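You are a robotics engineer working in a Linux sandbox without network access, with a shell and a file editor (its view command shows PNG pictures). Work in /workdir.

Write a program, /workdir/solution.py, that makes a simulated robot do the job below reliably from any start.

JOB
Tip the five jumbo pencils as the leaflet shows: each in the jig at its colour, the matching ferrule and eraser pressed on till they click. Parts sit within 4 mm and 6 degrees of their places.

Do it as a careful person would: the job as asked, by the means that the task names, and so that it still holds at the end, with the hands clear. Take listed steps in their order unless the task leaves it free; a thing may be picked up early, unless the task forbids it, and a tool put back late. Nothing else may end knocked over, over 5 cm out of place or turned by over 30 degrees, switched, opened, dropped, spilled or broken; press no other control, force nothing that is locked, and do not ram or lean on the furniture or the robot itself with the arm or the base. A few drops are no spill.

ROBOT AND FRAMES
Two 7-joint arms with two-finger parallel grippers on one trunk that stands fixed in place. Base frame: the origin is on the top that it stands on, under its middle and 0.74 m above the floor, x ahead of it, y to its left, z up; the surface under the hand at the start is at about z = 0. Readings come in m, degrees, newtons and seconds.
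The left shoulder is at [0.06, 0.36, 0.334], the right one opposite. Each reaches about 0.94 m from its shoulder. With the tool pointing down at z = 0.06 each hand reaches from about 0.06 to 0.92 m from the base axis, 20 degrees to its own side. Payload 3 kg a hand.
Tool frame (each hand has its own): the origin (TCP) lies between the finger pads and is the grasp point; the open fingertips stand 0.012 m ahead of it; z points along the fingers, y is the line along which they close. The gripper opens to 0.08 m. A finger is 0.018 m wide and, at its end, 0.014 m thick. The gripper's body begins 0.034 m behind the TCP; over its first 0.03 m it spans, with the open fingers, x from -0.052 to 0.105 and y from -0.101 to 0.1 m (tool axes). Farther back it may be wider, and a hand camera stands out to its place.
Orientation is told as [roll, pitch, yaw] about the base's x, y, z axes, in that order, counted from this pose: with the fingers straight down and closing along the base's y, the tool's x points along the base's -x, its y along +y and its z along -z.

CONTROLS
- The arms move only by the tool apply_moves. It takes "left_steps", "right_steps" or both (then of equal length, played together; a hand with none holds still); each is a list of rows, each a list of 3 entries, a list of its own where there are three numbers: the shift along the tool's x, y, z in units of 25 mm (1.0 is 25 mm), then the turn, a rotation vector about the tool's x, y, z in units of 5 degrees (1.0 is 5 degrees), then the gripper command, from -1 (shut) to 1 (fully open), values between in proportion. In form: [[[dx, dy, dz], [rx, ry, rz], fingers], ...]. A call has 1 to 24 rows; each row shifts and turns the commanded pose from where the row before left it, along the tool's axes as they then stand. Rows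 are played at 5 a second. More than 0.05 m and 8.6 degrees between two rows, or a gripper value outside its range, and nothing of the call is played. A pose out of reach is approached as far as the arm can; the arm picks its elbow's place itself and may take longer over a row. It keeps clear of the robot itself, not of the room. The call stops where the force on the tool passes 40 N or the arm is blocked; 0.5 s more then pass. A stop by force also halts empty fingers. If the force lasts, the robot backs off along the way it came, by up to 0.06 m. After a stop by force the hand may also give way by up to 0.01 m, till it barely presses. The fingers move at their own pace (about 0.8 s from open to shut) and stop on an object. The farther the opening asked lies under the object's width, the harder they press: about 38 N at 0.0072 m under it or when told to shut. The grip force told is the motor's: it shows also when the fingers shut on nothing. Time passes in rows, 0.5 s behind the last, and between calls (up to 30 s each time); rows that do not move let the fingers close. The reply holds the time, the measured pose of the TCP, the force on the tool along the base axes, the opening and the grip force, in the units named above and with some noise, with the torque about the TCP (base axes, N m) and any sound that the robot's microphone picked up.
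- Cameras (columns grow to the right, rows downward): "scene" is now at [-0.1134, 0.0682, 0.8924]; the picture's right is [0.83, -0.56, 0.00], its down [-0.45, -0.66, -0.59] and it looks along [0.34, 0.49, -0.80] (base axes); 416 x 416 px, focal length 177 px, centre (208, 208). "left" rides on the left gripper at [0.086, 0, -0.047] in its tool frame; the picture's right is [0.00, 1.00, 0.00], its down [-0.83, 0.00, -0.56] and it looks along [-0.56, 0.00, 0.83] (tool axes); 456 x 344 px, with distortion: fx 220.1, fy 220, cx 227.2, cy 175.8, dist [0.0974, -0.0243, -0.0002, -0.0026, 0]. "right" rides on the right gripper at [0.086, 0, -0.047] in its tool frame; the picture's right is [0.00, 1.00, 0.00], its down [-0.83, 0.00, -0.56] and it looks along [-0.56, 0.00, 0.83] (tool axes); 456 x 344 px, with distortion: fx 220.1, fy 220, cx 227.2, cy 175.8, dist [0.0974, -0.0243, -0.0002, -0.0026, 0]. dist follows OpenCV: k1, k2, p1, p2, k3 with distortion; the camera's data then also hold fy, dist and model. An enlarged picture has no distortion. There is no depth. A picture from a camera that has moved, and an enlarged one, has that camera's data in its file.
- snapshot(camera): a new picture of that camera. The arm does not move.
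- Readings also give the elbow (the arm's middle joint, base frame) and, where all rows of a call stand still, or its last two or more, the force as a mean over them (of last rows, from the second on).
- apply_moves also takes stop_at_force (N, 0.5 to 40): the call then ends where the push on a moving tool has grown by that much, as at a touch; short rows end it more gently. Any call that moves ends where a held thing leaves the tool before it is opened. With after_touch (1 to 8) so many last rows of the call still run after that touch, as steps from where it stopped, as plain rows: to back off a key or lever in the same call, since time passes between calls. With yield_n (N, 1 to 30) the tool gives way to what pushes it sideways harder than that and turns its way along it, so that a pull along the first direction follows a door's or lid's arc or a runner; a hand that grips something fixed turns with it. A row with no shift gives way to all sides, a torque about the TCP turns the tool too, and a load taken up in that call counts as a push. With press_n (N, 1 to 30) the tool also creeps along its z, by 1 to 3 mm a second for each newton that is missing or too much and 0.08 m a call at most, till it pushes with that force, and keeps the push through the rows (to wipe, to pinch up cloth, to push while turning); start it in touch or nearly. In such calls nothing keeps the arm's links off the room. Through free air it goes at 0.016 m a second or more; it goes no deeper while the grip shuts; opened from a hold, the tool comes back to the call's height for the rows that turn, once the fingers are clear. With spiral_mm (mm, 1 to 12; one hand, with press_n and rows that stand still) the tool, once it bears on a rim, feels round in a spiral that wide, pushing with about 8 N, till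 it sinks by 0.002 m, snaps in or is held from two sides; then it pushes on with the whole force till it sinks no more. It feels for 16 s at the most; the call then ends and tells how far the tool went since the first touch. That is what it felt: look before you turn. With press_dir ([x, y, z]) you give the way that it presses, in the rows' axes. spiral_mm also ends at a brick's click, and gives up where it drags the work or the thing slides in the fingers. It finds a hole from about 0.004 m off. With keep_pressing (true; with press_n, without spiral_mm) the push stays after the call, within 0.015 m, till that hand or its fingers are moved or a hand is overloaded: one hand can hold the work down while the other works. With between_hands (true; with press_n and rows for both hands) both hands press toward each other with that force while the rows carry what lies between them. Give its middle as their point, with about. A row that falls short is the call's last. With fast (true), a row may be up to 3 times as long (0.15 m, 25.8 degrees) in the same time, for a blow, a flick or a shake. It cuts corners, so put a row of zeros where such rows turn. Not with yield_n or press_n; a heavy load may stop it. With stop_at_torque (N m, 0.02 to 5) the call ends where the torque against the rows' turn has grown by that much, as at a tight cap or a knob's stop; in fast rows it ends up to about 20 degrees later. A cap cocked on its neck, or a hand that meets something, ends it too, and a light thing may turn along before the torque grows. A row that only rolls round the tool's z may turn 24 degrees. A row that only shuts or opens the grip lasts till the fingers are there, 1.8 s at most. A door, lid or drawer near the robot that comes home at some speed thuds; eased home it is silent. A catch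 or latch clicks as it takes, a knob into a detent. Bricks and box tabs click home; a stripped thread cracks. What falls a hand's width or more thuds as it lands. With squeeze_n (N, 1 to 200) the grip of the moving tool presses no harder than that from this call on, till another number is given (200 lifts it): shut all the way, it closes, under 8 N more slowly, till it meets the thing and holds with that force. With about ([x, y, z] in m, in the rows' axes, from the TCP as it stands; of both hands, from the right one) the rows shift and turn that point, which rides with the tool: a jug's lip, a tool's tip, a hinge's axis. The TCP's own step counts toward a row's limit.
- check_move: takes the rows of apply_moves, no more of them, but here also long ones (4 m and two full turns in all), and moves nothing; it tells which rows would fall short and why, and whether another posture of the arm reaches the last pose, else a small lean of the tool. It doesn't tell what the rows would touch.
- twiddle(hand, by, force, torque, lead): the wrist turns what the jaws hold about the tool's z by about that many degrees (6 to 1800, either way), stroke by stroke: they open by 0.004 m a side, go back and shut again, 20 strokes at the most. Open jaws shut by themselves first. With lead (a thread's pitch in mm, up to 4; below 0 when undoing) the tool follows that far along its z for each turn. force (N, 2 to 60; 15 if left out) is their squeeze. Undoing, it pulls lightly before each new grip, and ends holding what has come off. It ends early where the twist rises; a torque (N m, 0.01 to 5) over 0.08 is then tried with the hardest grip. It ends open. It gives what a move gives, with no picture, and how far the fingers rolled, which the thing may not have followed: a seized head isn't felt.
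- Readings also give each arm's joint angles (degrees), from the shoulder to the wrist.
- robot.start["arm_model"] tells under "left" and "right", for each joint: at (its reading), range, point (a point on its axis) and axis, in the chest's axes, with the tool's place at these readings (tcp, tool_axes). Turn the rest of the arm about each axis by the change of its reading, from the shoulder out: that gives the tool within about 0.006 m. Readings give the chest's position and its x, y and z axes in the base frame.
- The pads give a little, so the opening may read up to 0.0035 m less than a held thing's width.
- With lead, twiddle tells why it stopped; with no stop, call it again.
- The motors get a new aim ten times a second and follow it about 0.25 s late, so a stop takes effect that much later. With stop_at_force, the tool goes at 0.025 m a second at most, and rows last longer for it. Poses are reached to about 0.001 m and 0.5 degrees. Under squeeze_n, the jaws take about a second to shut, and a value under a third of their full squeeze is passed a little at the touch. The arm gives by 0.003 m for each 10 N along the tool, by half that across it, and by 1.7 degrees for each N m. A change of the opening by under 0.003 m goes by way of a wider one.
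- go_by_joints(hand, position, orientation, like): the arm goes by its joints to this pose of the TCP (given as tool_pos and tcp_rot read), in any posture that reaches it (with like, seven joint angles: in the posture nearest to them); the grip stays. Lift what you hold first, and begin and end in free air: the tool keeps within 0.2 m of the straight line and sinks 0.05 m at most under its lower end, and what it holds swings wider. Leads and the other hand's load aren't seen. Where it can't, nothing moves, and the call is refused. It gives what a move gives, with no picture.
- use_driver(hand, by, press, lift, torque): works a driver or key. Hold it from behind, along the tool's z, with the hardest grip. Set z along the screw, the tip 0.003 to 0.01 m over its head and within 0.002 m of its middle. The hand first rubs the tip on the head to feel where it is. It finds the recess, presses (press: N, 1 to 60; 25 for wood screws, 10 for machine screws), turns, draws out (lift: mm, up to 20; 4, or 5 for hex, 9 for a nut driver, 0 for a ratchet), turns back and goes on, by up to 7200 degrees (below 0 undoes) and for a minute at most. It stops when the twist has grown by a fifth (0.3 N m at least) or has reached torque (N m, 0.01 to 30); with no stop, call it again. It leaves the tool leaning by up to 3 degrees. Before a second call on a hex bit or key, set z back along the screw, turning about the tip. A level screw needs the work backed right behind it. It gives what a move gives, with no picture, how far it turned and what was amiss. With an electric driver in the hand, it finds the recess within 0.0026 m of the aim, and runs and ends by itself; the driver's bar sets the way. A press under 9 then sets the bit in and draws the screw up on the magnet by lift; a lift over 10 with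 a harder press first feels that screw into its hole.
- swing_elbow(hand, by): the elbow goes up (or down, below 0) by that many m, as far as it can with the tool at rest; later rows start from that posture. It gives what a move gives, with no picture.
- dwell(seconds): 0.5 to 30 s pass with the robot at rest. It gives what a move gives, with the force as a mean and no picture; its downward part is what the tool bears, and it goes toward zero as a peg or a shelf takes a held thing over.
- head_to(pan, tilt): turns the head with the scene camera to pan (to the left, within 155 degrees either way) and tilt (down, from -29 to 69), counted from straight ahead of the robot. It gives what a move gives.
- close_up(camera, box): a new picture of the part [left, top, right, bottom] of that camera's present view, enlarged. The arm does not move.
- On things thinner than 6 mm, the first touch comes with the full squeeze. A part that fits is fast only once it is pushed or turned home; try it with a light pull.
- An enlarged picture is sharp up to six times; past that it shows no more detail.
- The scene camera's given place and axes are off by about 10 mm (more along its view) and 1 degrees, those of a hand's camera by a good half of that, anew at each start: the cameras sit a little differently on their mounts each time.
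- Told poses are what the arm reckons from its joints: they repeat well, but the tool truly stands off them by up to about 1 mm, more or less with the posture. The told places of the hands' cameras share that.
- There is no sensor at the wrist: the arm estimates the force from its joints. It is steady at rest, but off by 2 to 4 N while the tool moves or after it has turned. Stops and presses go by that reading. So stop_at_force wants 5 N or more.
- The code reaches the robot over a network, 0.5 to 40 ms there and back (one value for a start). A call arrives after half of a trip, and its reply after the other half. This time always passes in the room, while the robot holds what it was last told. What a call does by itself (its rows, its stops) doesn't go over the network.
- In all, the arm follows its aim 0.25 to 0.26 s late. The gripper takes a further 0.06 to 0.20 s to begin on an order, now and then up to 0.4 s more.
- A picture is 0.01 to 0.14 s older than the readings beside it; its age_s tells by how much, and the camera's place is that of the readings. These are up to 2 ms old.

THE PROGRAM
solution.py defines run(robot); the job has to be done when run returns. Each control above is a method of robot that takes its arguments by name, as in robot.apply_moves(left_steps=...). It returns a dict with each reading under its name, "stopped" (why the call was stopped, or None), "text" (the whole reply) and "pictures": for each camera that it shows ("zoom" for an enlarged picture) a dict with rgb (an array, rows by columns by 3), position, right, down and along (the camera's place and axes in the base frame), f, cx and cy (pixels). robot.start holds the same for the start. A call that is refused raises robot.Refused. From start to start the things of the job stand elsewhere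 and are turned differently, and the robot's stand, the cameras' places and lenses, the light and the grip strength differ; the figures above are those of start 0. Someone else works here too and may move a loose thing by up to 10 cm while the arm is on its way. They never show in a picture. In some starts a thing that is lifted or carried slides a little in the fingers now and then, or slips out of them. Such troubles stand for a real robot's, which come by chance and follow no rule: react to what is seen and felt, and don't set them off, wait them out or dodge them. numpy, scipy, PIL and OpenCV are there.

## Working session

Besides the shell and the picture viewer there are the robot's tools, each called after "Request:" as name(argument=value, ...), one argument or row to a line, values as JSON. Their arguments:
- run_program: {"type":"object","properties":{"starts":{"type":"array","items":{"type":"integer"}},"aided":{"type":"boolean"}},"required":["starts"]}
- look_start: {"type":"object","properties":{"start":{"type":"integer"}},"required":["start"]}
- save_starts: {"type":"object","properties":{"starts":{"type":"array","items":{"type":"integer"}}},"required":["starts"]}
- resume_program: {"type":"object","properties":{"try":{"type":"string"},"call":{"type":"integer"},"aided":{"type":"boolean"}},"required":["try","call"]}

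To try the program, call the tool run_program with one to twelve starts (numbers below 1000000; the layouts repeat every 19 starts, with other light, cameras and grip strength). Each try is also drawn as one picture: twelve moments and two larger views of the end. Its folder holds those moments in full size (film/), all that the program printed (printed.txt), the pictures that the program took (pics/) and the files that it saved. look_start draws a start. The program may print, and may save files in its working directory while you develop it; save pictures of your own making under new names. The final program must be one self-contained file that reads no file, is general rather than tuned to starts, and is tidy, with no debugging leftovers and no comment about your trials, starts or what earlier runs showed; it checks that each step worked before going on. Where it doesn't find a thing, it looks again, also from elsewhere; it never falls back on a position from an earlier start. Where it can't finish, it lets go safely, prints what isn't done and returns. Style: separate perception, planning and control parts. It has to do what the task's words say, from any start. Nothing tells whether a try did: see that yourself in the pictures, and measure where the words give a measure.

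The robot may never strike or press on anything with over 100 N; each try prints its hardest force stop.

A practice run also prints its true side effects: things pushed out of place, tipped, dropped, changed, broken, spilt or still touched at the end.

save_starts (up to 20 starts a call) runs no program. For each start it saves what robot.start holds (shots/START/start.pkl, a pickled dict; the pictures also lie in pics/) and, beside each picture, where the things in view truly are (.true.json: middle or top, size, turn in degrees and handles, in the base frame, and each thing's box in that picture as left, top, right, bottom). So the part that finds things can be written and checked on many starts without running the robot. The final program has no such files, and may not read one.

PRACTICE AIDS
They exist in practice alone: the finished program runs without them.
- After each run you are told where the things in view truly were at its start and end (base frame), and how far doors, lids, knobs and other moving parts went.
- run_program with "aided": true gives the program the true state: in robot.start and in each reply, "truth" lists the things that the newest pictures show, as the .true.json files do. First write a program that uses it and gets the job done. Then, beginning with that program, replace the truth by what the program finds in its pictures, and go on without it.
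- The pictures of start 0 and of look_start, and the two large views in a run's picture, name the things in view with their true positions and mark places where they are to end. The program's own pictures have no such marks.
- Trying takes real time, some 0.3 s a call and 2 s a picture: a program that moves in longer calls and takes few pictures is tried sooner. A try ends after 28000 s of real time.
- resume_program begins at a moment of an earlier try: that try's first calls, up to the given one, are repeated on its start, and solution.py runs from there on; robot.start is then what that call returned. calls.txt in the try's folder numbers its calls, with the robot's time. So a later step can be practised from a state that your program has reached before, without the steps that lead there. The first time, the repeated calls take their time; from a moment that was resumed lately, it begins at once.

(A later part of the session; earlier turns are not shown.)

View /workdir/pics/m.png

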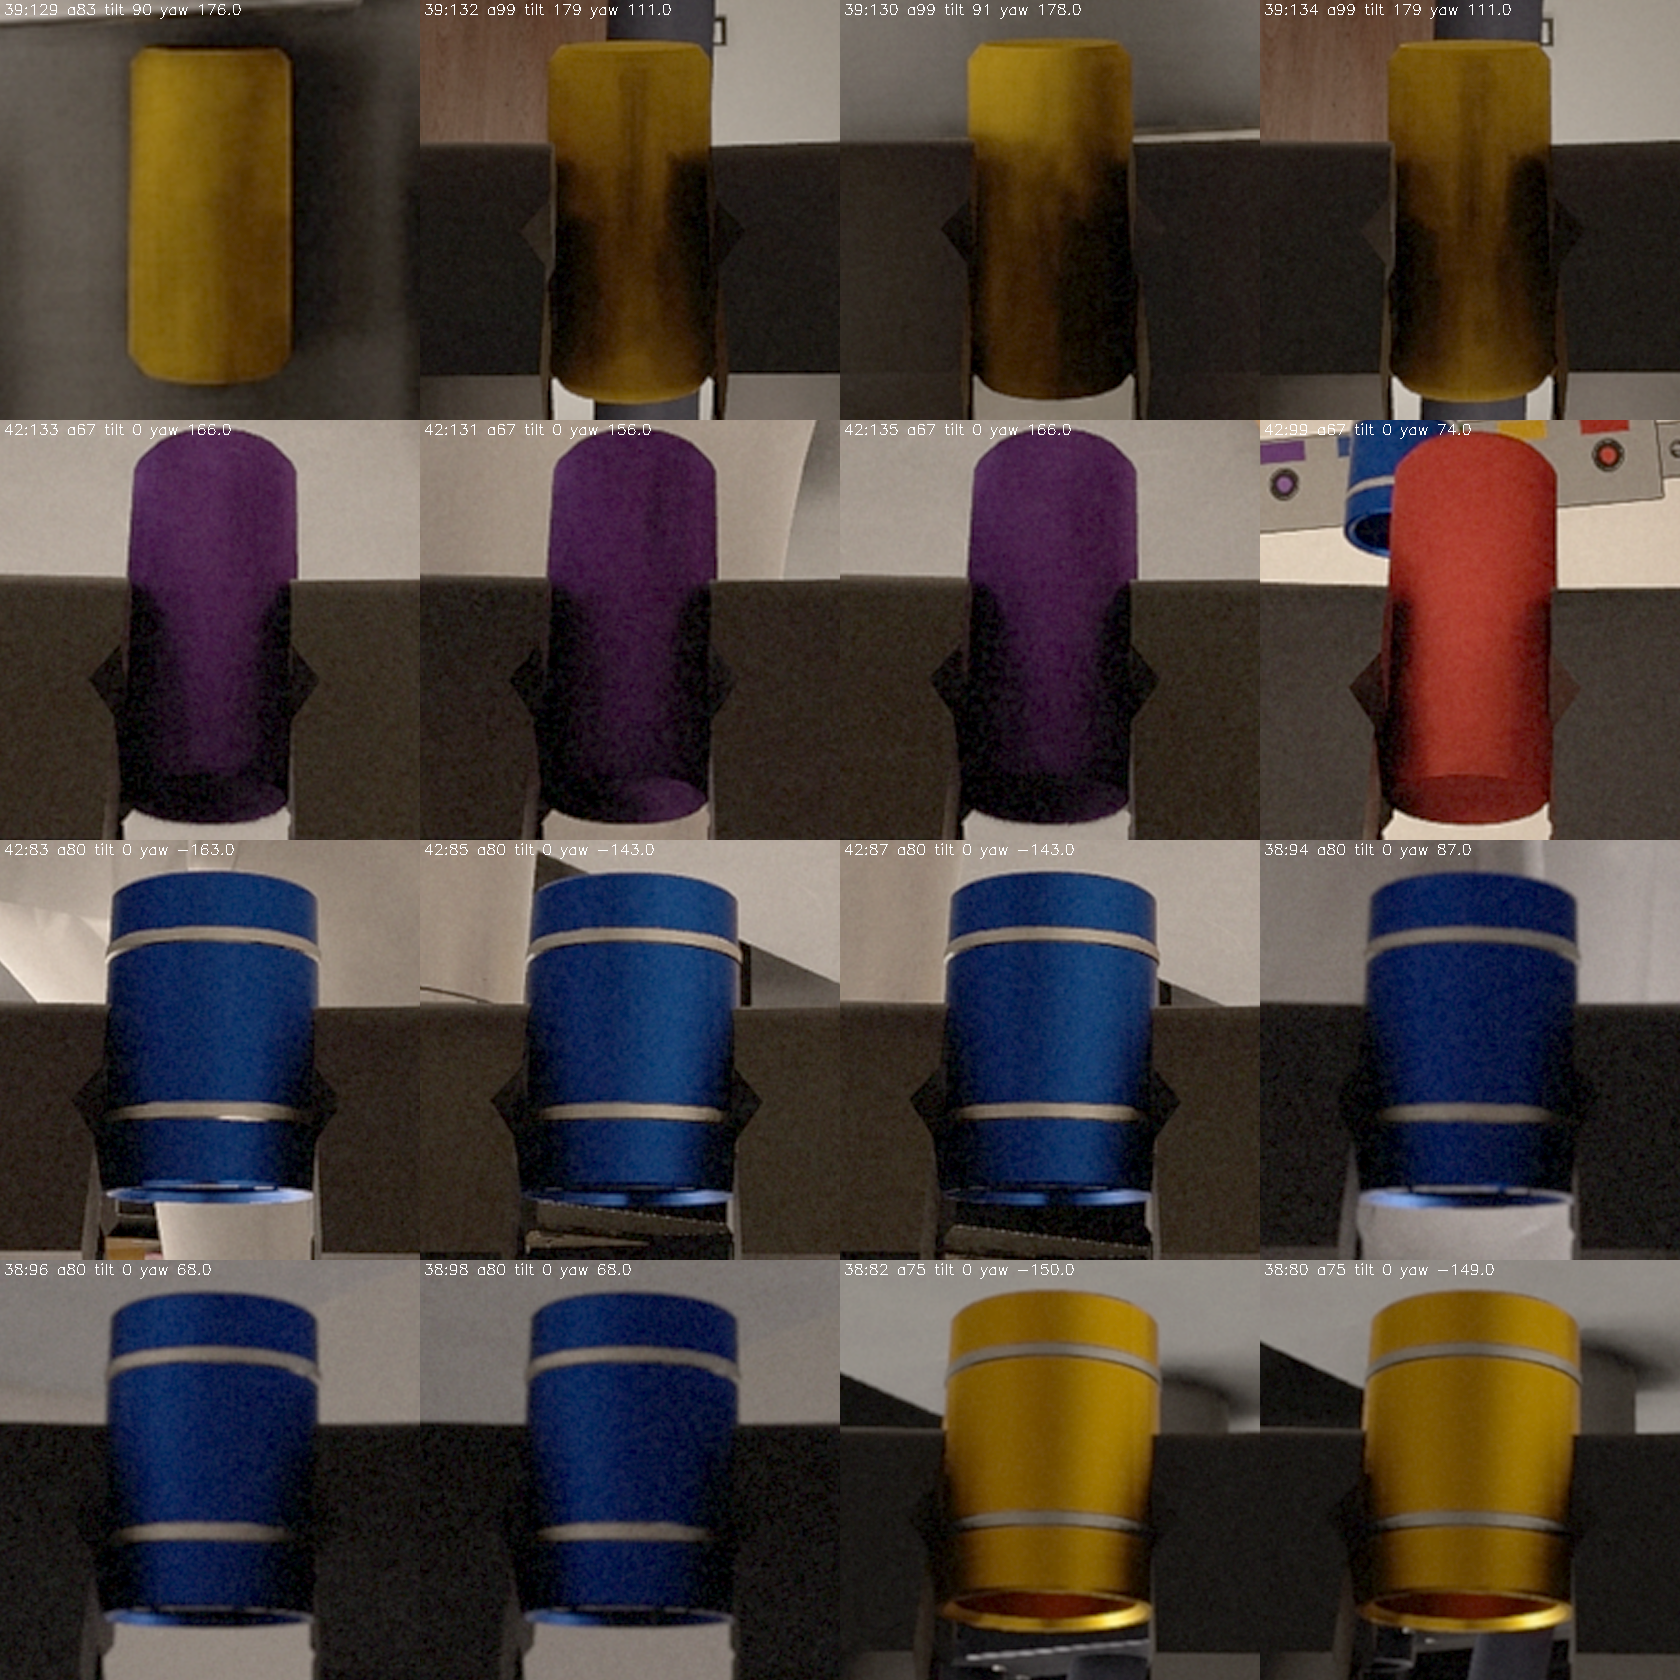

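```bash
cd /workdir && wc -l src/*.py dev/* && cat mk.sh && cat src/1_model.py
```

```text
   392 src/1_model.py
   215 src/2_views.py
   140 src/3_rods.py
   182 src/4_bench.py
   174 src/5_motion.py
   199 src/6_grips.py
   158 src/7_control.py
   231 src/8_job.py
    43 dev/base.py
     5 dev/bench19.pkl
    19 dev/bench20.pkl
     5 dev/bench21.pkl
    13 dev/bench22.pkl
    11 dev/bench23.pkl
     5 dev/bench24.pkl
     7 dev/bench27.pkl
    13 dev/bench32.pkl
     7 dev/bench34.pkl
     4 dev/cal14.pkl
    28 dev/col.py
    16 dev/e1.py
    26 dev/e2.py
    18 dev/e3.py
    20 dev/e4.py
    19 dev/e5.py
    29 dev/e6.py
    18 dev/hand.py
    38 dev/jig1.py
    36 dev/lay.py
   230 dev/layouts.pkl
    70 dev/ld.py
     3 dev/mis.sh
    30 dev/t1.py
    11 dev/t2.py
    20 dev/t3.py
     5 dev/t4.py
    14 dev/t5.py
    13 dev/t6.py
    12 dev/t7.py
    24 dev/t8.py
    24 dev/t9.py
     9 dev/v.py
    85 dev/wrap.py
  2621 total
#!/bin/sh
# mk.sh        -> final program ; mk.sh dev [extra files] -> with the logging wrapper
if [ "$1" = dev ]; then shift; cat src/*.py dev/wrap.py "$@" > solution.py; else cat src/*.py > solution.py; fi
python -m py_compile solution.py
"""Tip five jumbo pencils: stand each in the jig at its colour, then press on ferrules and erasers.

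The file has five parts: models, perception, planning, control and the job itself.
Lengths are in metres and angles in degrees, in the base frame unless said otherwise.
"""
import itertools
from collections import Counter
from dataclasses import dataclass, field, replace
from functools import cached_property, lru_cache

import cv2
import numpy as np
from scipy.optimize import least_squares
from scipy.spatial.transform import Rotation

# ======================================================================================
# Models: geometry, the parts, the robot and the bench
# ======================================================================================

X, Y, UP = np.eye(3)
UPRIGHT = 0.85   # a rod whose axis rises more steeply than this stands; otherwise it lies


class Mishap(Exception):
    """A step could not be planned, or did not turn out as intended."""


def unit(vector):
    return vector / np.linalg.norm(vector, axis=-1, keepdims=True)


def turn(axis, degrees):
    """Rotation matrix about a unit axis (a stack of them for an array of angles)."""
    return Rotation.from_rotvec(np.multiply.outer(np.radians(degrees), axis)).as_matrix()


def angle_between(a, b):
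    return np.degrees(np.arccos(np.clip(unit(a) @ unit(b), -1, 1)))


def axes_along(axis):
    """Axes whose z is the given direction and whose y is level."""
    level = np.cross(UP, axis)
    level = unit(level) if np.linalg.norm(level) > 1e-6 else Y
    return np.column_stack([np.cross(level, axis), level, axis])


@dataclass(frozen=True, eq=False)
class Pose:
    p: np.ndarray
    R: np.ndarray = field(default_factory=lambda: np.eye(3))

    def __matmul__(self, other):
        return Pose(self.p + self.R @ other.p, self.R @ other.R)

    def inverse(self):
        return Pose(-self.R.T @ self.p, self.R.T)

    def apply(self, points):
        return np.asarray(points) @ self.R.T + self.p

    def shifted(self, by):
        return Pose(self.p + by, self.R)


@dataclass(frozen=True, eq=False)
class Solid:
    """A box whose cross-section is grown by a radius; with no width, a cylinder along its z."""
    pose: Pose
    half: tuple
    radius: float = 0.0

    @staticmethod
    def cylinder(start, end, radius):
        start, end = np.asarray(start, float), np.asarray(end, float)
        pose = Pose((start + end) / 2, axes_along(unit(end - start)))
        return Solid(pose, (0, 0, np.linalg.norm(end - start) / 2), radius)

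    @staticmethod
    def slab(foot, size, radius=0.0):
        return Solid(foot.shifted(UP * size[2] / 2), tuple(np.divide(size, 2)), radius)

    @property
    def top(self):
        return self.pose.p[2] + self.half[2]

    def distance(self, points):
        return rounded_box_distance((points - self.pose.p) @ self.pose.R, self.half, self.radius)


def rounded_box_distance(local_points, half, radius):
    x, y, z = np.moveaxis(np.abs(local_points) - half, -1, 0)
    return _corner_distance(_corner_distance(x, y) - radius, z)


def _corner_distance(a, b):
    return np.hypot(np.maximum(a, 0), np.maximum(b, 0)) + np.minimum(np.maximum(a, b), 0)


@dataclass(frozen=True)
class Patch:
    """A stretch of a rod that has one tint."""
    circles: tuple                              # (height, radius) of the circles that bound it
    tints: dict = field(default_factory=dict)   # for the colours of part that it does not share
    shown_below: float = 1.0                    # above this, another patch covers its outline
    swell: float = 0.00005                      # how much thicker or thinner it may look


@dataclass(frozen=True, eq=False)
class Kind:
    """A sort of part. All are round rods; heights count from the rod's foot."""
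    name: str
    radius: float
    length: float
    seat: float      # height of the foot over the bench once assembled
    entry: float     # how far it goes into or onto its mate
    bare: float      # length at the foot that the fingers leave free
    patches: tuple


COLOURS = ("red", "yellow", "green", "blue", "purple")   # along the jig, as the leaflet has it
PENCIL = Kind("pencil", 0.0066, 0.138, 0.006, 0.030, 0.108,
              (Patch(((0, 0.0065), (0.130, 0.0065)), shown_below=0.129, swell=0.001),
               Patch(((0.130, 0.0054), (0.137, 0.0054), (0.138, 0.0045)),
                     dict.fromkeys(COLOURS, "wood")),
               Patch(((0.138, 0.002),))))
FERRULE = Kind("ferrule", 0.007, 0.018, 0.136, 0.008, 0.007,
               (Patch(((0, 0.0068), (0.018, 0.0068)), {"yellow": "brass"}),))
ERASER = Kind("eraser", 0.0055, 0.021, 0.146, 0.008, 0.0105,
              (Patch(((0, 0.0045), (0.001, 0.0054), (0.020, 0.0054), (0.021, 0.0045))),))
KINDS = (PENCIL, FERRULE, ERASER)                        # in the order of the leaflet's steps

JIG_SIZE = (0.052, 0.248, 0.036)
JIG_EARS_SIZE = (0.028, 0.288, 0.009)
JIG_PITCH = 0.048
LABEL_SIZE = (0.012, 0.028)
LABEL_OFFSET = -0.018
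BLOCK_SIZE = (0.216, 0.060, 0.032)
BLOCK_PITCH = 0.042
BLOCK_FLOOR = 0.008
BOARD_SIZE = (0.216, 0.090, 0.012)
LEAFLET_SIZE = (0.193, 0.420, 0.265)
MAST = [Solid.cylinder((0, 0, 0), (0, 0, 0.06), 0.055),   # the stand of the scene camera
        Solid(Pose(np.array([0.01, 0, 0.09])), (0.065, 0.035, 0.04), 0.004),
        Solid.cylinder((0, 0, 0.11), (-0.15, 0, 0.95), 0.034)]


def jig_point(colour, across=0.0, height=JIG_SIZE[2]):
    """A point at the station of that colour, in the jig's own frame."""
    return np.array([across, (2 - COLOURS.index(colour)) * JIG_PITCH, height])


@dataclass(eq=False)
class Part:
    """Its pose lies at the middle of its foot, z along it; None while its place is unknown."""
    kind: Kind
    colour: str
    pose: Pose = None
    fitted: bool = False

    def __str__(self):
        return f"{self.colour} {self.kind.name}"

    @property
    def axis(self):
        return self.pose.R[:, 2]

    @property
    def upright(self):
        return self.axis[2] > UPRIGHT

    @property
    def middle(self):
        return self.at(self.kind.length / 2)

    @property
    def ends(self):
        return np.array([self.at(0), self.at(self.kind.length)])

    @property
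    def poses(self):
        """The poses to grip it by: plumb if it stands; if a tip lies, with either end as foot."""
        if self.upright:
            return [Pose(self.at(self.kind.bare + 0.01) - UP * (self.kind.bare + 0.01))]
        ends = np.maximum(self.ends, (-np.inf, -np.inf, self.kind.radius))
        both = [Pose(foot, axes_along(unit(top - foot))) for foot, top in (ends, ends[::-1])]
        return both[:1] if self.kind is PENCIL else both

    def at(self, height):
        return self.pose.p + self.axis * height

    def solid(self):
        return Solid.cylinder(*self.ends, self.kind.radius + 0.0015)


@dataclass
class Bench:
    """What is known of the things around the robot."""
    parts: list
    jig: Pose = None
    leaflets: list = field(default_factory=list)
    trays: list = field(default_factory=list)     # the pencil block and the tip board
    clutter: list = field(default_factory=list)

    def part(self, kind, colour):
        return next(p for p in self.parts if p.kind is kind and p.colour == colour)

    def stack(self, part):
        """The parts of the same colour that go under this one, from the jig up."""
        return [self.part(kind, part.colour) for kind in KINDS[:KINDS.index(part.kind)]]

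    def seat(self, part):
        return Pose(self.jig.apply(jig_point(part.colour, height=part.kind.seat)))

    def loose_parts(self):
        return [part for part in self.parts if part.pose is not None and not part.fitted]

    def seated_solids(self, part):
        """The other parts that may be in their seats by the time this one is due."""
        return [replace(other, pose=self.seat(other)).solid() for other in self.parts
                if other.kind.seat < part.kind.seat
                or other.kind is part.kind and other.colour != part.colour]

    def jig_solids(self):
        if self.jig is None:
            return []
        return [Solid.slab(self.jig, size, 0.0005) for size in (JIG_SIZE, JIG_EARS_SIZE)]

    def block_holes(self):
        return [block.pose.apply(X * step * BLOCK_PITCH) for block in self.trays
                if block.top > BOARD_SIZE[2] + 0.005 for step in range(-2, 3)]

    def walls(self):
        """Bounds for the arms: the bench's depth, and their own room or that of the kit."""
        across = 0.0 if self.jig is None else self.jig.p[1]
        middles = (X * 1.71, X * -1.3, Y * (1 + max(0.7, across + 0.55)),
                   Y * (-1 + min(-0.7, across - 0.7)))
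        return [Solid(Pose(middle), (1, 1, 2)) for middle in middles]

    def furniture(self):
        return MAST + self.walls() + self.jig_solids() + self.leaflets + self.trays + self.clutter

    def part_solids(self, without=()):
        names = [str(part) for part in without]
        return [p.solid() for p in self.parts if p.pose is not None and str(p) not in names]

    def solids(self, without=()):
        return self.furniture() + self.part_solids(without)

    def ground(self, point):
        """Height of the surface under a point."""
        spot = np.array([point[0], point[1], 0.004])
        return max([s.top for s in self.jig_solids() + self.trays if s.distance(spot) < -s.radius],
                   default=0.0)


def leaflet_solids(foot):
    """The two leaning faces of a tent card."""
    depth, width, height = LEAFLET_SIZE
    lean = np.degrees(np.arctan2(depth / 2, height))
    half = (0.002, width / 2 + 0.004, np.hypot(depth / 2, height) / 2 + 0.008)
    return [Solid(foot @ Pose(np.array([side * depth / 4, 0, height / 2]), turn(Y, -side * lean)),
                  half, 0.006) for side in (-1, 1)]


FULL_OPENING = 0.08
FINGERTIP = 0.012
FINGER_HALF_WIDTH = 0.009
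PAD_CORNER = (0.009, 0.0094, 0.0109)
TOOL_DOWN = np.diag([-1.0, 1.0, -1.0])
CAMERA_MOUNT = Pose(np.array([0.086, 0, -0.047]), turn(Y, -34.2) @ turn(UP, 90))


def tool_axes(yaw, pitch):
    """Tool pointing down; a positive pitch leans the hand away from its camera's side."""
    return turn(UP, yaw) @ turn(Y, pitch) @ TOOL_DOWN


def _box_skin(x, y, z, spacing):
    ticks = [np.linspace(a, b, int(np.ceil((b - a) / spacing)) + 1) for a, b in (x, y, z)]
    grid = np.stack(np.meshgrid(*ticks, indexing="ij"), -1)
    skin = np.ones(grid.shape[:3], bool)
    skin[1:-1, 1:-1, 1:-1] = False
    return grid[skin]


def finger_points(opening):
    """Points on the finger at +y, in the tool frame."""
    width = (-FINGER_HALF_WIDTH, FINGER_HALF_WIDTH)
    return np.vstack([_box_skin(width, (0, 0.0145), (-0.009, FINGERTIP), 0.0055),
                      _box_skin((-0.01, 0.01), (0.008, 0.021), (-0.019, -0.012), 0.008),
                      _box_skin((-0.011, 0.011), (0.01, 0.026), (-0.036, -0.022), 0.008)
                      ]) + Y * opening / 2


@lru_cache(maxsize=None)
def hand_points(opening):
    """Points on the hand in the tool frame, and the margin that each has to keep."""
    finger = finger_points(opening)
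    body = np.vstack([_box_skin((-0.019, 0.019), (-0.1, 0.1), (-0.066, -0.036), 0.0125),
                      _box_skin((-0.029, 0.029), (-0.1, 0.1), (-0.16, -0.08), 0.017),
                      _box_skin((-0.052, -0.03), (-0.016, 0.016), (-0.098, -0.048), 0.012),
                      _box_skin((-0.075, -0.04), (-0.08, 0.08), (-0.14, -0.13), 0.02),
                      _box_skin((0.03, 0.08), (-0.005, 0.005), (-0.09, -0.074), 0.012),
                      CAMERA_MOUNT.apply(_box_skin((-0.012, 0.012), (-0.012, 0.012),
                                                   (-0.028, -0.004), 0.012))])
    points = np.vstack([finger, finger * (1, -1, 1), body])
    return points, np.r_[np.zeros(2 * len(finger)), np.full(len(body), 0.004)]


class ArmModel:
    """Kinematics and bulk of an arm. The left one is the mirror image of the right one."""

    UPPER = np.array([0.0825, 0, 0.316])
    FORE = np.array([-0.0825, 0, 0.384])
    HAND = np.array([-0.088, 0, 0.207])
    # Balls (x, y, z, radius) that fill the links, in the frames of `_frames`.
    BALLS = (((0, 0, -0.3, 0.07), (0, 0, -0.24, 0.066), (0, 0, -0.18, 0.062), (0, 0, -0.12, 0.062),
              (-0.07, 0, -0.3, 0.095)),
             ((0, 0.06, 0, 0.065), (0, -0.06, 0, 0.065), (0, 0.035, -0.07, 0.06),
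              (0, -0.035, -0.07, 0.06)),
             ((0, 0, 0.08, 0.07), (0, 0, 0.16, 0.062), (0.03, 0, 0.24, 0.07),
              (0.0825, 0.055, 0.316, 0.06), (0.0825, -0.055, 0.316, 0.06)),
             ((0, 0, -0.3, 0.065), (0, 0, -0.22, 0.06), (0, 0.05, -0.14, 0.045),
              (0, -0.05, -0.14, 0.045), (0, 0.07, -0.07, 0.042), (0, -0.07, -0.07, 0.042),
              (0, 0.075, 0, 0.054), (0, -0.075, 0, 0.054), (0, 0.035, 0, 0.054),
              (0, -0.035, 0, 0.054), (0, 0, 0, 0.055)),
             ((-0.044, 0, 0, 0.054), (-0.088, 0, -0.035, 0.05), (-0.088, 0, 0.01, 0.048),
              (-0.088, 0, 0.045, 0.047), (-0.088, 0, 0.075, 0.047)))
    TRUNK = slice(0, 9)        # the balls of base and shoulder
    WRIST = slice(-10, None)   # the balls next to the hand

    def __init__(self, description, chest):
        self.shoulder = np.add(chest, description["point"][0])
        self.limits = np.array(description["range"])
        self.side = np.sign(self.shoulder[1])
        self._mirror = np.diag([1.0, -self.side, 1.0])

    def _frames(self, joints):
        turns = Rotation.from_rotvec(np.radians(joints)[:, None] * [UP, Y, UP, Y, UP, Y, UP])
        first, second, third, fourth, fifth, sixth, seventh = turns.as_matrix()
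        origin = np.zeros(3)
        upper = first @ second @ third
        fore = upper @ fourth
        wrist = upper @ self.UPPER + fore @ self.FORE
        hand = fore @ fifth @ sixth
        return [Pose(origin), Pose(origin, first), Pose(origin, upper), Pose(wrist, fore @ fifth),
                Pose(wrist, hand), Pose(wrist + hand @ self.HAND, hand @ seventh)]

    def tool(self, joints):
        tool = self._frames(joints)[-1]
        return Pose(self._mirror @ tool.p + self.shoulder, self._mirror @ tool.R @ self._mirror)

    def balls(self, joints):
        centres = [frame.apply(np.array(balls)[:, :3])
                   for frame, balls in zip(self._frames(joints), self.BALLS)]
        radii = np.array([ball[3] for balls in self.BALLS for ball in balls])
        return np.vstack(centres) @ self._mirror + self.shoulder, radii

    def postures(self, tool, margin=4.0):
        """Joint angles that reach a tool pose, one row each, found by stepping the last joint."""
        last = np.arange(self.limits[6, 0], self.limits[6, 1], 3.0)
        hand = self._mirror @ tool.R @ self._mirror @ turn(UP, -last)
        wrist = self._mirror @ (tool.p - self.shoulder) - hand @ self.HAND
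        upper, fore = np.linalg.norm(self.UPPER), np.linalg.norm(self.FORE)
        bend = ((wrist ** 2).sum(1) - upper ** 2 - fore ** 2) / (2 * upper * fore)
        fourth = np.degrees(np.arccos(np.clip(bend, -1, 1))) + angle_between(self.UPPER, self.FORE)
        in_fore = turn(Y, -fourth) @ self.UPPER + self.FORE
        in_hand = np.einsum("nji,nj->ni", hand, wrist)
        fold = in_fore[:, 2] / np.hypot(in_hand[:, 0], in_hand[:, 2])
        rows = np.flatnonzero((np.abs(bend) < 0.96) & (np.abs(fold) < 1))
        if not len(rows):
            return np.empty((0, 7))
        sense = np.repeat([1, -1], len(rows))
        rows = np.tile(rows, 2)
        last, hand, fourth, in_fore, in_hand, fold = (
            values[rows] for values in (last, hand, fourth, in_fore, in_hand, fold))
        sixth = np.degrees(sense * np.arccos(fold) - np.arctan2(in_hand[:, 0], in_hand[:, 2]))
        folded = np.einsum("nij,nj->ni", turn(Y, sixth), in_hand)
        fifth = np.degrees(np.arctan2(0, in_fore[:, 0]) - np.arctan2(folded[:, 1], folded[:, 0]))
        arm = hand @ turn(Y, -sixth) @ turn(UP, -fifth) @ turn(Y, -fourth)
        shoulder = np.degrees([np.arctan2(arm[:, 1, 2], arm[:, 0, 2]),
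                               np.arccos(np.clip(arm[:, 2, 2], -1, 1)),
                               np.arctan2(arm[:, 2, 1], -arm[:, 2, 0])]).T
        joints = np.column_stack([shoulder, fourth, fifth, sixth, last])
        joints = np.vstack([joints, joints * (1, -1, 1, 1, 1, 1, 1) + (180, 0, 180, 0, 0, 0, 0)])
        joints[:, :6] = (joints[:, :6] + 180) % 360 - 180
        return joints[self.slack(joints).min(1) > margin]

    def slack(self, joints):
        """How far each joint is from its nearer limit."""
        return np.minimum(joints - self.limits[:, 0], self.limits[:, 1] - joints)
```

```bash
cd /workdir && cat src/2_views.py src/3_rods.py
```

```text
# ======================================================================================
# Perception: pictures, and what can be told from them
# ======================================================================================

# First and last hue, and least saturation.
TINTS = {"red": (335, 14, 0.42), "wood": (14, 42, 0.3), "brass": (24, 68, 0.45),
         "yellow": (24, 68, 0.45), "green": (85, 175, 0.26), "blue": (195, 248, 0.28),
         "purple": (252, 325, 0.27)}


@dataclass
class Lens:
    """What has been learnt of a hand camera."""
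    gains: np.ndarray = None               # undo its colour cast
    correction: Pose = Pose(np.zeros(3))   # how it sits on its mount
    level: float = 0.0                     # how much higher it is than its arm reckons


@dataclass(eq=False)
class View:
    """An undistorted picture of a hand camera."""
    rgb: np.ndarray
    f: float
    centre: np.ndarray
    told: Pose
    lens: Lens
    opening: float

    @property
    def pose(self):
        return (self.told @ self.lens.correction).shifted(UP * self.lens.level)

    @property
    def tool(self):
        return (self.told @ CAMERA_MOUNT.inverse()).shifted(UP * self.lens.level)

    @property
    def size(self):
        return self.rgb.shape[1::-1]

    def depth(self, points):
        return self.pose.inverse().apply(points)[..., 2]

    def project(self, points):
        local = self.pose.inverse().apply(points)
        return self.centre + self.f * local[..., :2] / np.maximum(local[..., 2:], 1e-3)

    def shows(self, points):
        pixels = self.project(points)
        return ((pixels > 1) & (pixels < np.subtract(self.size, 2))).all(-1)

    def sees(self, points):
        """Which points are in the picture and not behind a finger."""
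        column, row = self.project(points).round().clip(0, np.subtract(self.size, 1)).astype(int).T
        return self.shows(points) & self.unhidden[row, column]

    def on_level(self, pixels, height):
        """Where the rays through these pixels meet a level plane."""
        slopes = (np.asarray(pixels) - self.centre) / self.f
        rays = np.insert(slopes, 2, 1, axis=-1) @ self.pose.R.T
        return self.pose.p + rays * (height - self.pose.p[2]) / rays[..., 2:]

    def sample(self, image, grid):
        """An image of this view, read off at a two-dimensional grid of points."""
        pixels = np.float32(self.project(grid))
        return cv2.remap(np.float32(image), pixels, None, cv2.INTER_LINEAR,
                         borderMode=cv2.BORDER_REPLICATE)

    @cached_property
    def smooth(self):
        return cv2.GaussianBlur(np.float32(self.rgb * self.lens.gains / 255), (0, 0), 0.7)

    @cached_property
    def brightness(self):
        return np.log(self.smooth.max(2) + 0.05)

    @cached_property
    def masks(self):
        """For each tint, the pixels that have it."""
        hue, saturation, value = cv2.split(cv2.cvtColor(self.smooth, cv2.COLOR_RGB2HSV))
        golden = hue + 50 * saturation > 72
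        masks = {"yellow": golden, "wood": ~golden}
        for name, (first, last, least) in TINTS.items():
            mask = ((hue - first) % 360 < (last - first) % 360) & (saturation > least) \
                & (saturation * value > 0.06 * least) & masks.get(name, True)
            mask = cv2.medianBlur(np.uint8(mask), 3)
            masks[name] = cv2.morphologyEx(mask, cv2.MORPH_CLOSE, np.ones((5, 5))).astype(bool)
        return masks

    @cached_property
    def vivid(self):
        return np.any(list(self.masks.values()), axis=0)

    @cached_property
    def unhidden(self):
        """The pixels that the hand's own fingers do not cover."""
        free = np.ones(self.rgb.shape[:2], np.uint8)
        for side in (-1, 1):
            pixels = self.project(self.tool.apply(finger_points(self.opening) * (1, side, 1)))
            hull = cv2.convexHull(pixels.astype(np.int32))
            cv2.fillConvexPoly(free, hull, 0)
            cv2.polylines(free, [hull], True, 0, 1 + int(0.4 * self.opening * self.f))
        return free.astype(bool)


def grey_balance(rgb):
    """Gains that turn the bench, which fills most of a wide picture, to neutral grey."""
    pixels = cv2.blur(rgb.astype(np.float32), (5, 5)).reshape(-1, 3) + 1
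    return np.median(pixels[:, 1:2] / pixels, axis=0)


def stitch(wide, tiles, scale):
    """One large view from a wide picture and enlarged tiles of it, each with its own exposure."""
    rgb = cv2.resize(wide.rgb, None, fx=scale, fy=scale)
    whole = replace(wide, rgb=rgb, f=wide.f * scale, centre=(wide.centre + 0.5) * scale - 0.5)
    rough = rgb.copy()
    for tile in tiles:
        corners = np.float32([(0, 0), (1, 0), (1, 1), (0, 1)]) * np.float32(tile.size)
        placed = np.float32(whole.project(tile.on_level(corners, 0)))
        onto = cv2.getPerspectiveTransform(corners, placed)
        sharp = cv2.warpPerspective(tile.rgb, onto, whole.size)
        inside = cv2.warpPerspective(np.ones(tile.rgb.shape[:2]), onto, whole.size) > 0.999
        gain = np.median((rough[inside] + 1.0) / (sharp[inside] + 1.0))
        rgb[inside] = np.clip(sharp[inside] * gain + 0.5, 0, 255)
    return whole


def contours(mask):
    found, _ = cv2.findContours(mask.astype(np.uint8), cv2.RETR_EXTERNAL, cv2.CHAIN_APPROX_NONE)
    return [outline[:, 0] for outline in found]


# --- The jig, which also serves to calibrate the cameras

def label_spots(view):
    """(colour, pixel) of each patch that has the size of a label on the jig's top."""
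    for colour in COLOURS:
        for outline in contours(view.masks[colour]):
            if len(outline) < 40:
                continue
            edge = view.on_level(outline, JIG_SIZE[2])
            flat = np.float32(edge[:, :2] * 1000)
            sides, moments = np.sort(cv2.minAreaRect(flat)[1]), cv2.moments(flat)
            if view.shows(edge).all() and np.abs(sides / 1000 - LABEL_SIZE).max() < 0.003 \
                    and moments["m00"] > 0.85 * sides.prod():
                middle = np.array([moments["m10"], moments["m01"]]) / moments["m00"] / 1000
                yield colour, view.project(np.r_[middle, JIG_SIZE[2]])


def labels_of(view, spots, jig, tolerance):
    """The spots that lie where a jig at this pose has its labels."""
    return [(colour, pixel) for colour, pixel in spots if np.linalg.norm(
        view.on_level(pixel, JIG_SIZE[2]) - jig.apply(jig_point(colour, LABEL_OFFSET))) < tolerance]


def find_jig(views):
    """The jig's rough pose, from the view that shows most of its row of labels; or None."""
    best, most = None, 3
    for view in views:
        spots = list(label_spots(view))
        for (first, a), (second, b) in itertools.combinations(spots, 2):
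            if first == second:
                continue
            a, b = view.on_level([a, b], JIG_SIZE[2])
            axes = np.column_stack([np.cross(unit(a - b), UP), unit(a - b), UP])
            jig = Pose(a - axes @ jig_point(first, LABEL_OFFSET), axes)
            count = len(labels_of(view, spots, jig, 0.004))
            if count > most:
                best, most = jig, count
    return best


def pad_corner(view, side):
    """The outer corner of a dark finger pad: its place on the tool and its pixel."""
    corner = np.array(PAD_CORNER) + Y * view.opening / 2
    steps = np.linspace(-0.005, 0.005, 101)
    grid = (corner + steps[:, None, None] * UP + steps[None, :, None] * Y) * (1, side, 1)
    patch = cv2.GaussianBlur(view.sample(view.smooth.max(2), view.tool.apply(grid)), (0, 0), 1.5)
    row = np.gradient(patch[:, :30].mean(1)).argmax()
    column = np.gradient(patch[:20].mean(0))[:80].argmax()
    return corner * (1, side, 1), view.project(view.tool.apply(grid[row, column]))


def calibrate(lens, jig_views, finger_views, rough_jig):
    """Correct a lens till its views agree on the jig's labels and on the hand's own fingers.

    Gives the jig's pose.
    """
    labels = [(view, jig_point(colour, LABEL_OFFSET), pixel) for view in jig_views
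              for colour, pixel in labels_of(view, label_spots(view), rough_jig, 0.04)]
    if len({view for view, _, _ in labels}) < 4:
        raise Mishap("the jig's labels were seen too seldom to calibrate a camera")

    def adopt(values):
        lens.correction = Pose(values[:3], Rotation.from_rotvec(values[3:6]).as_matrix())
        lens.level = values[6]
        return rough_jig @ Pose(np.r_[values[7:9], 0], turn(UP, np.degrees(values[9])))

    def miss(view, point, pixel):
        return (view.project(point) - pixel) * view.depth(point) / view.f

    def errors(values, corners):
        jig = adopt(values)
        misses = [miss(view, jig.apply(point), pixel) for view, point, pixel in labels] \
            + [3 * miss(view, view.tool.apply(point), pixel) for view, point, pixel in corners]
        return np.r_[np.ravel(misses) / 0.0003, values[:3] / 0.015, values[6] / 0.001]

    rough = least_squares(errors, np.zeros(10), x_scale=0.01, loss="soft_l1", args=([],))
    corners = [(view, *pad_corner(view, side)) for view in finger_views for side in (-1, 1)]
    fine = least_squares(errors, rough.x, x_scale=0.01, loss="soft_l1", args=(corners,))
    if np.median(np.abs(fine.fun)) > 2:
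        raise Mishap("the views of the jig do not agree")
    return adopt(fine.x)


# --- The parts, found by laying their outlines over the pictures

@dataclass(frozen=True)
class Leeway:
    """How far a part may be from a guess: shifted, turned about its x, and tipped about its y."""
    across: float
    up: float
    swing: float
    tip: float


STANDING = Leeway(0.01, 0.001, 0.1, 0.1)
LEANING = Leeway(0.01, 0.001, 1.5, 1.5)
LYING = Leeway(0.01, 0.002, 40, 3)
HELD = Leeway(0.002, 0.002, 0.3, 3)


@dataclass
class Sighting:
    kind: Kind
    pose: Pose
    match: float   # the share of its outline that the pictures bear out

    @property
    def middle(self):
        return self.pose.apply(UP * self.kind.length / 2)


@dataclass
class Edge:
    """The outline of a patch in one view, and how far outside it the picture has its edge."""
    view: View
    patch: Patch
    points: np.ndarray
    normals: np.ndarray
    offsets: np.ndarray

    def shifts(self, pose, others):
        """How far the outline moves outward from one pose of the rod to each of the others."""
        points = np.array([each.apply(self.points) for each in (pose, *others)])
        pixels = self.view.project(points)
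        outward = ((pixels[1:] - pixels[0]) * self.normals).sum(2)
        return (outward * self.view.depth(points[0]) / self.view.f).T


def credible(sightings):
    """Those that the pictures bear out well enough, the best first."""
    return sorted((s for s in sightings if s.match > 0.4), key=lambda s: -s.match)


def outline_points(view, patch, pose, span):
    """Points along a patch's outline in a view (in the rod's frame), and the outline's normals."""
    around = turn(UP, np.arange(0, 360, 10)) @ X
    rims = np.vstack([around * radius + UP * height for height, radius in patch.circles])
    pixels = view.project(pose.apply(rims))
    hull = cv2.convexHull(np.float32(pixels), returnPoints=False)[:, 0]
    hull = np.r_[hull, hull[0]]
    sides = np.diff(pixels[hull], axis=0)
    way = np.r_[0, np.cumsum(np.linalg.norm(sides, axis=1))]
    marks = np.arange(0.1, way[-1], 0.001 * view.f / view.depth(pose.apply(rims)).mean())
    points = np.column_stack([np.interp(marks, way, values) for values in rims[hull].T])
    along = sides[np.searchsorted(way, marks) - 1]
    wanted = (span[0] <= points[:, 2]) & (points[:, 2] <= min(span[1], patch.shown_below)) \
        & view.sees(pose.apply(points))
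    return points[wanted], unit(along[wanted, ::-1] * (1, -1))


def edge_offsets(view, colour, points, normals, reach):
    """How far beyond each outline point its colour ends; NaN if that is not within reach."""
    steps = np.arange(-reach, reach, 0.0001)
    per_metre = normals * (view.f / view.depth(points))[:, None]
    probes = np.float32(view.project(points)[:, None] + steps[:, None] * per_metre[:, None])
    inside = cv2.remap(view.masks[colour].view(np.uint8), probes, None, cv2.INTER_NEAREST)
    last = np.cumsum(inside - 0.2, axis=1).argmax(1)
    shades = np.sqrt(cv2.remap(view.smooth, probes, None, cv2.INTER_CUBIC).clip(0) + 0.05)
    change = np.linalg.norm(np.gradient(cv2.blur(shades, (3, 1)), axis=1), axis=2)
    sharpest = (change * np.exp(-((steps - steps[last, None] - 0.0003) / 0.0015) ** 4)).argmax(1)
    return np.where((last > 0) & (last < len(steps) - 1), steps[sharpest], np.nan)


def find_edges(views, kind, colour, pose, span, reach):
    for view, patch in itertools.product(views, kind.patches):
        ends = pose.apply(np.outer((0, kind.length), UP))
        if view.depth(ends).min() > 0.02 and view.shows(np.linspace(*ends, 5)).any():
            points, normals = outline_points(view, patch, pose, span)
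            if len(points):
                yield Edge(view, patch, points, normals, edge_offsets(
                    view, patch.tints.get(colour, colour), pose.apply(points), normals, reach))


def robust_step(slopes, offsets, values):
    """The change of values, each expected within one of zero, that best explains the offsets."""
    slopes, offsets = slopes[np.isfinite(offsets)] / 0.001, offsets[np.isfinite(offsets)] / 0.001
    weights = np.ones(len(offsets))
    for _ in range(10):
        step = np.linalg.solve(slopes.T * weights @ slopes + np.eye(len(values)),
                               slopes.T * weights @ offsets - values)
        weights = (1 + (3 * (slopes @ step - offsets)) ** 2) ** -0.7
    return step


def fit_rod(views, kind, colour, guess, leeway, span=(-1, 1), reach=0.006):
    """Move a part's outline from a guess onto the pictures; span limits the length that counts."""
    pivot = UP * min(kind.bare + 0.01, kind.length / 2 if leeway.swing > 5 else 1)
    scale = np.array([leeway.across, leeway.across, leeway.up, leeway.swing, leeway.tip])

    def pose_at(values):
        change = values * scale
        axes = guess.R @ Rotation.from_rotvec([*change[3:], 0], degrees=True).as_matrix()
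        return Pose(guess.apply(pivot) + change[:3] - axes @ pivot, axes)

    best = np.zeros(5)
    for share in (1, 0.8, 0.6, 0.4):
        pose = pose_at(best)
        edges = list(find_edges(views, kind, colour, pose, span, max(reach * share, 0.003)))
        if not edges:
            return Sighting(kind, guess, 0.0)
        nudged = [pose_at(best + nudge) for nudge in 0.01 * np.eye(5)]
        slopes = np.vstack([edge.shifts(pose, nudged) / 0.01 for edge in edges])
        swells = np.repeat(np.diag([edge.patch.swell for edge in edges]),
                           [len(edge.points) for edge in edges], axis=0)
        offsets = np.concatenate([edge.offsets for edge in edges])
        step = robust_step(np.c_[slopes, swells], offsets, np.pad(best, (0, len(edges))))
        best = best + step[:5]
    misses = np.nan_to_num(slopes @ step[:5] - offsets, nan=1.0)
    return Sighting(kind, pose_at(best), np.exp(-(misses / 0.0012) ** 2).mean())


def identify(views, colour, spot, ground, kinds=(FERRULE, ERASER)):
    """The best reading of a small patch of colour as each of these kinds, standing or lying."""
    foot = np.r_[spot[:2], ground]
    standing = replace(STANDING, up=0.004) if ground else STANDING
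    for kind in kinds:
        tries = [fit_rod(views, kind, colour, Pose(foot), standing)]
        for axis in turn(UP, [0, 45, 90, 135]) @ X:
            guess = Pose(foot + UP * kind.radius - axis * kind.length / 2, axes_along(axis))
            tries.append(fit_rod(views, kind, colour, guess, LYING))
        yield max(tries, key=lambda sighting: sighting.match)
```

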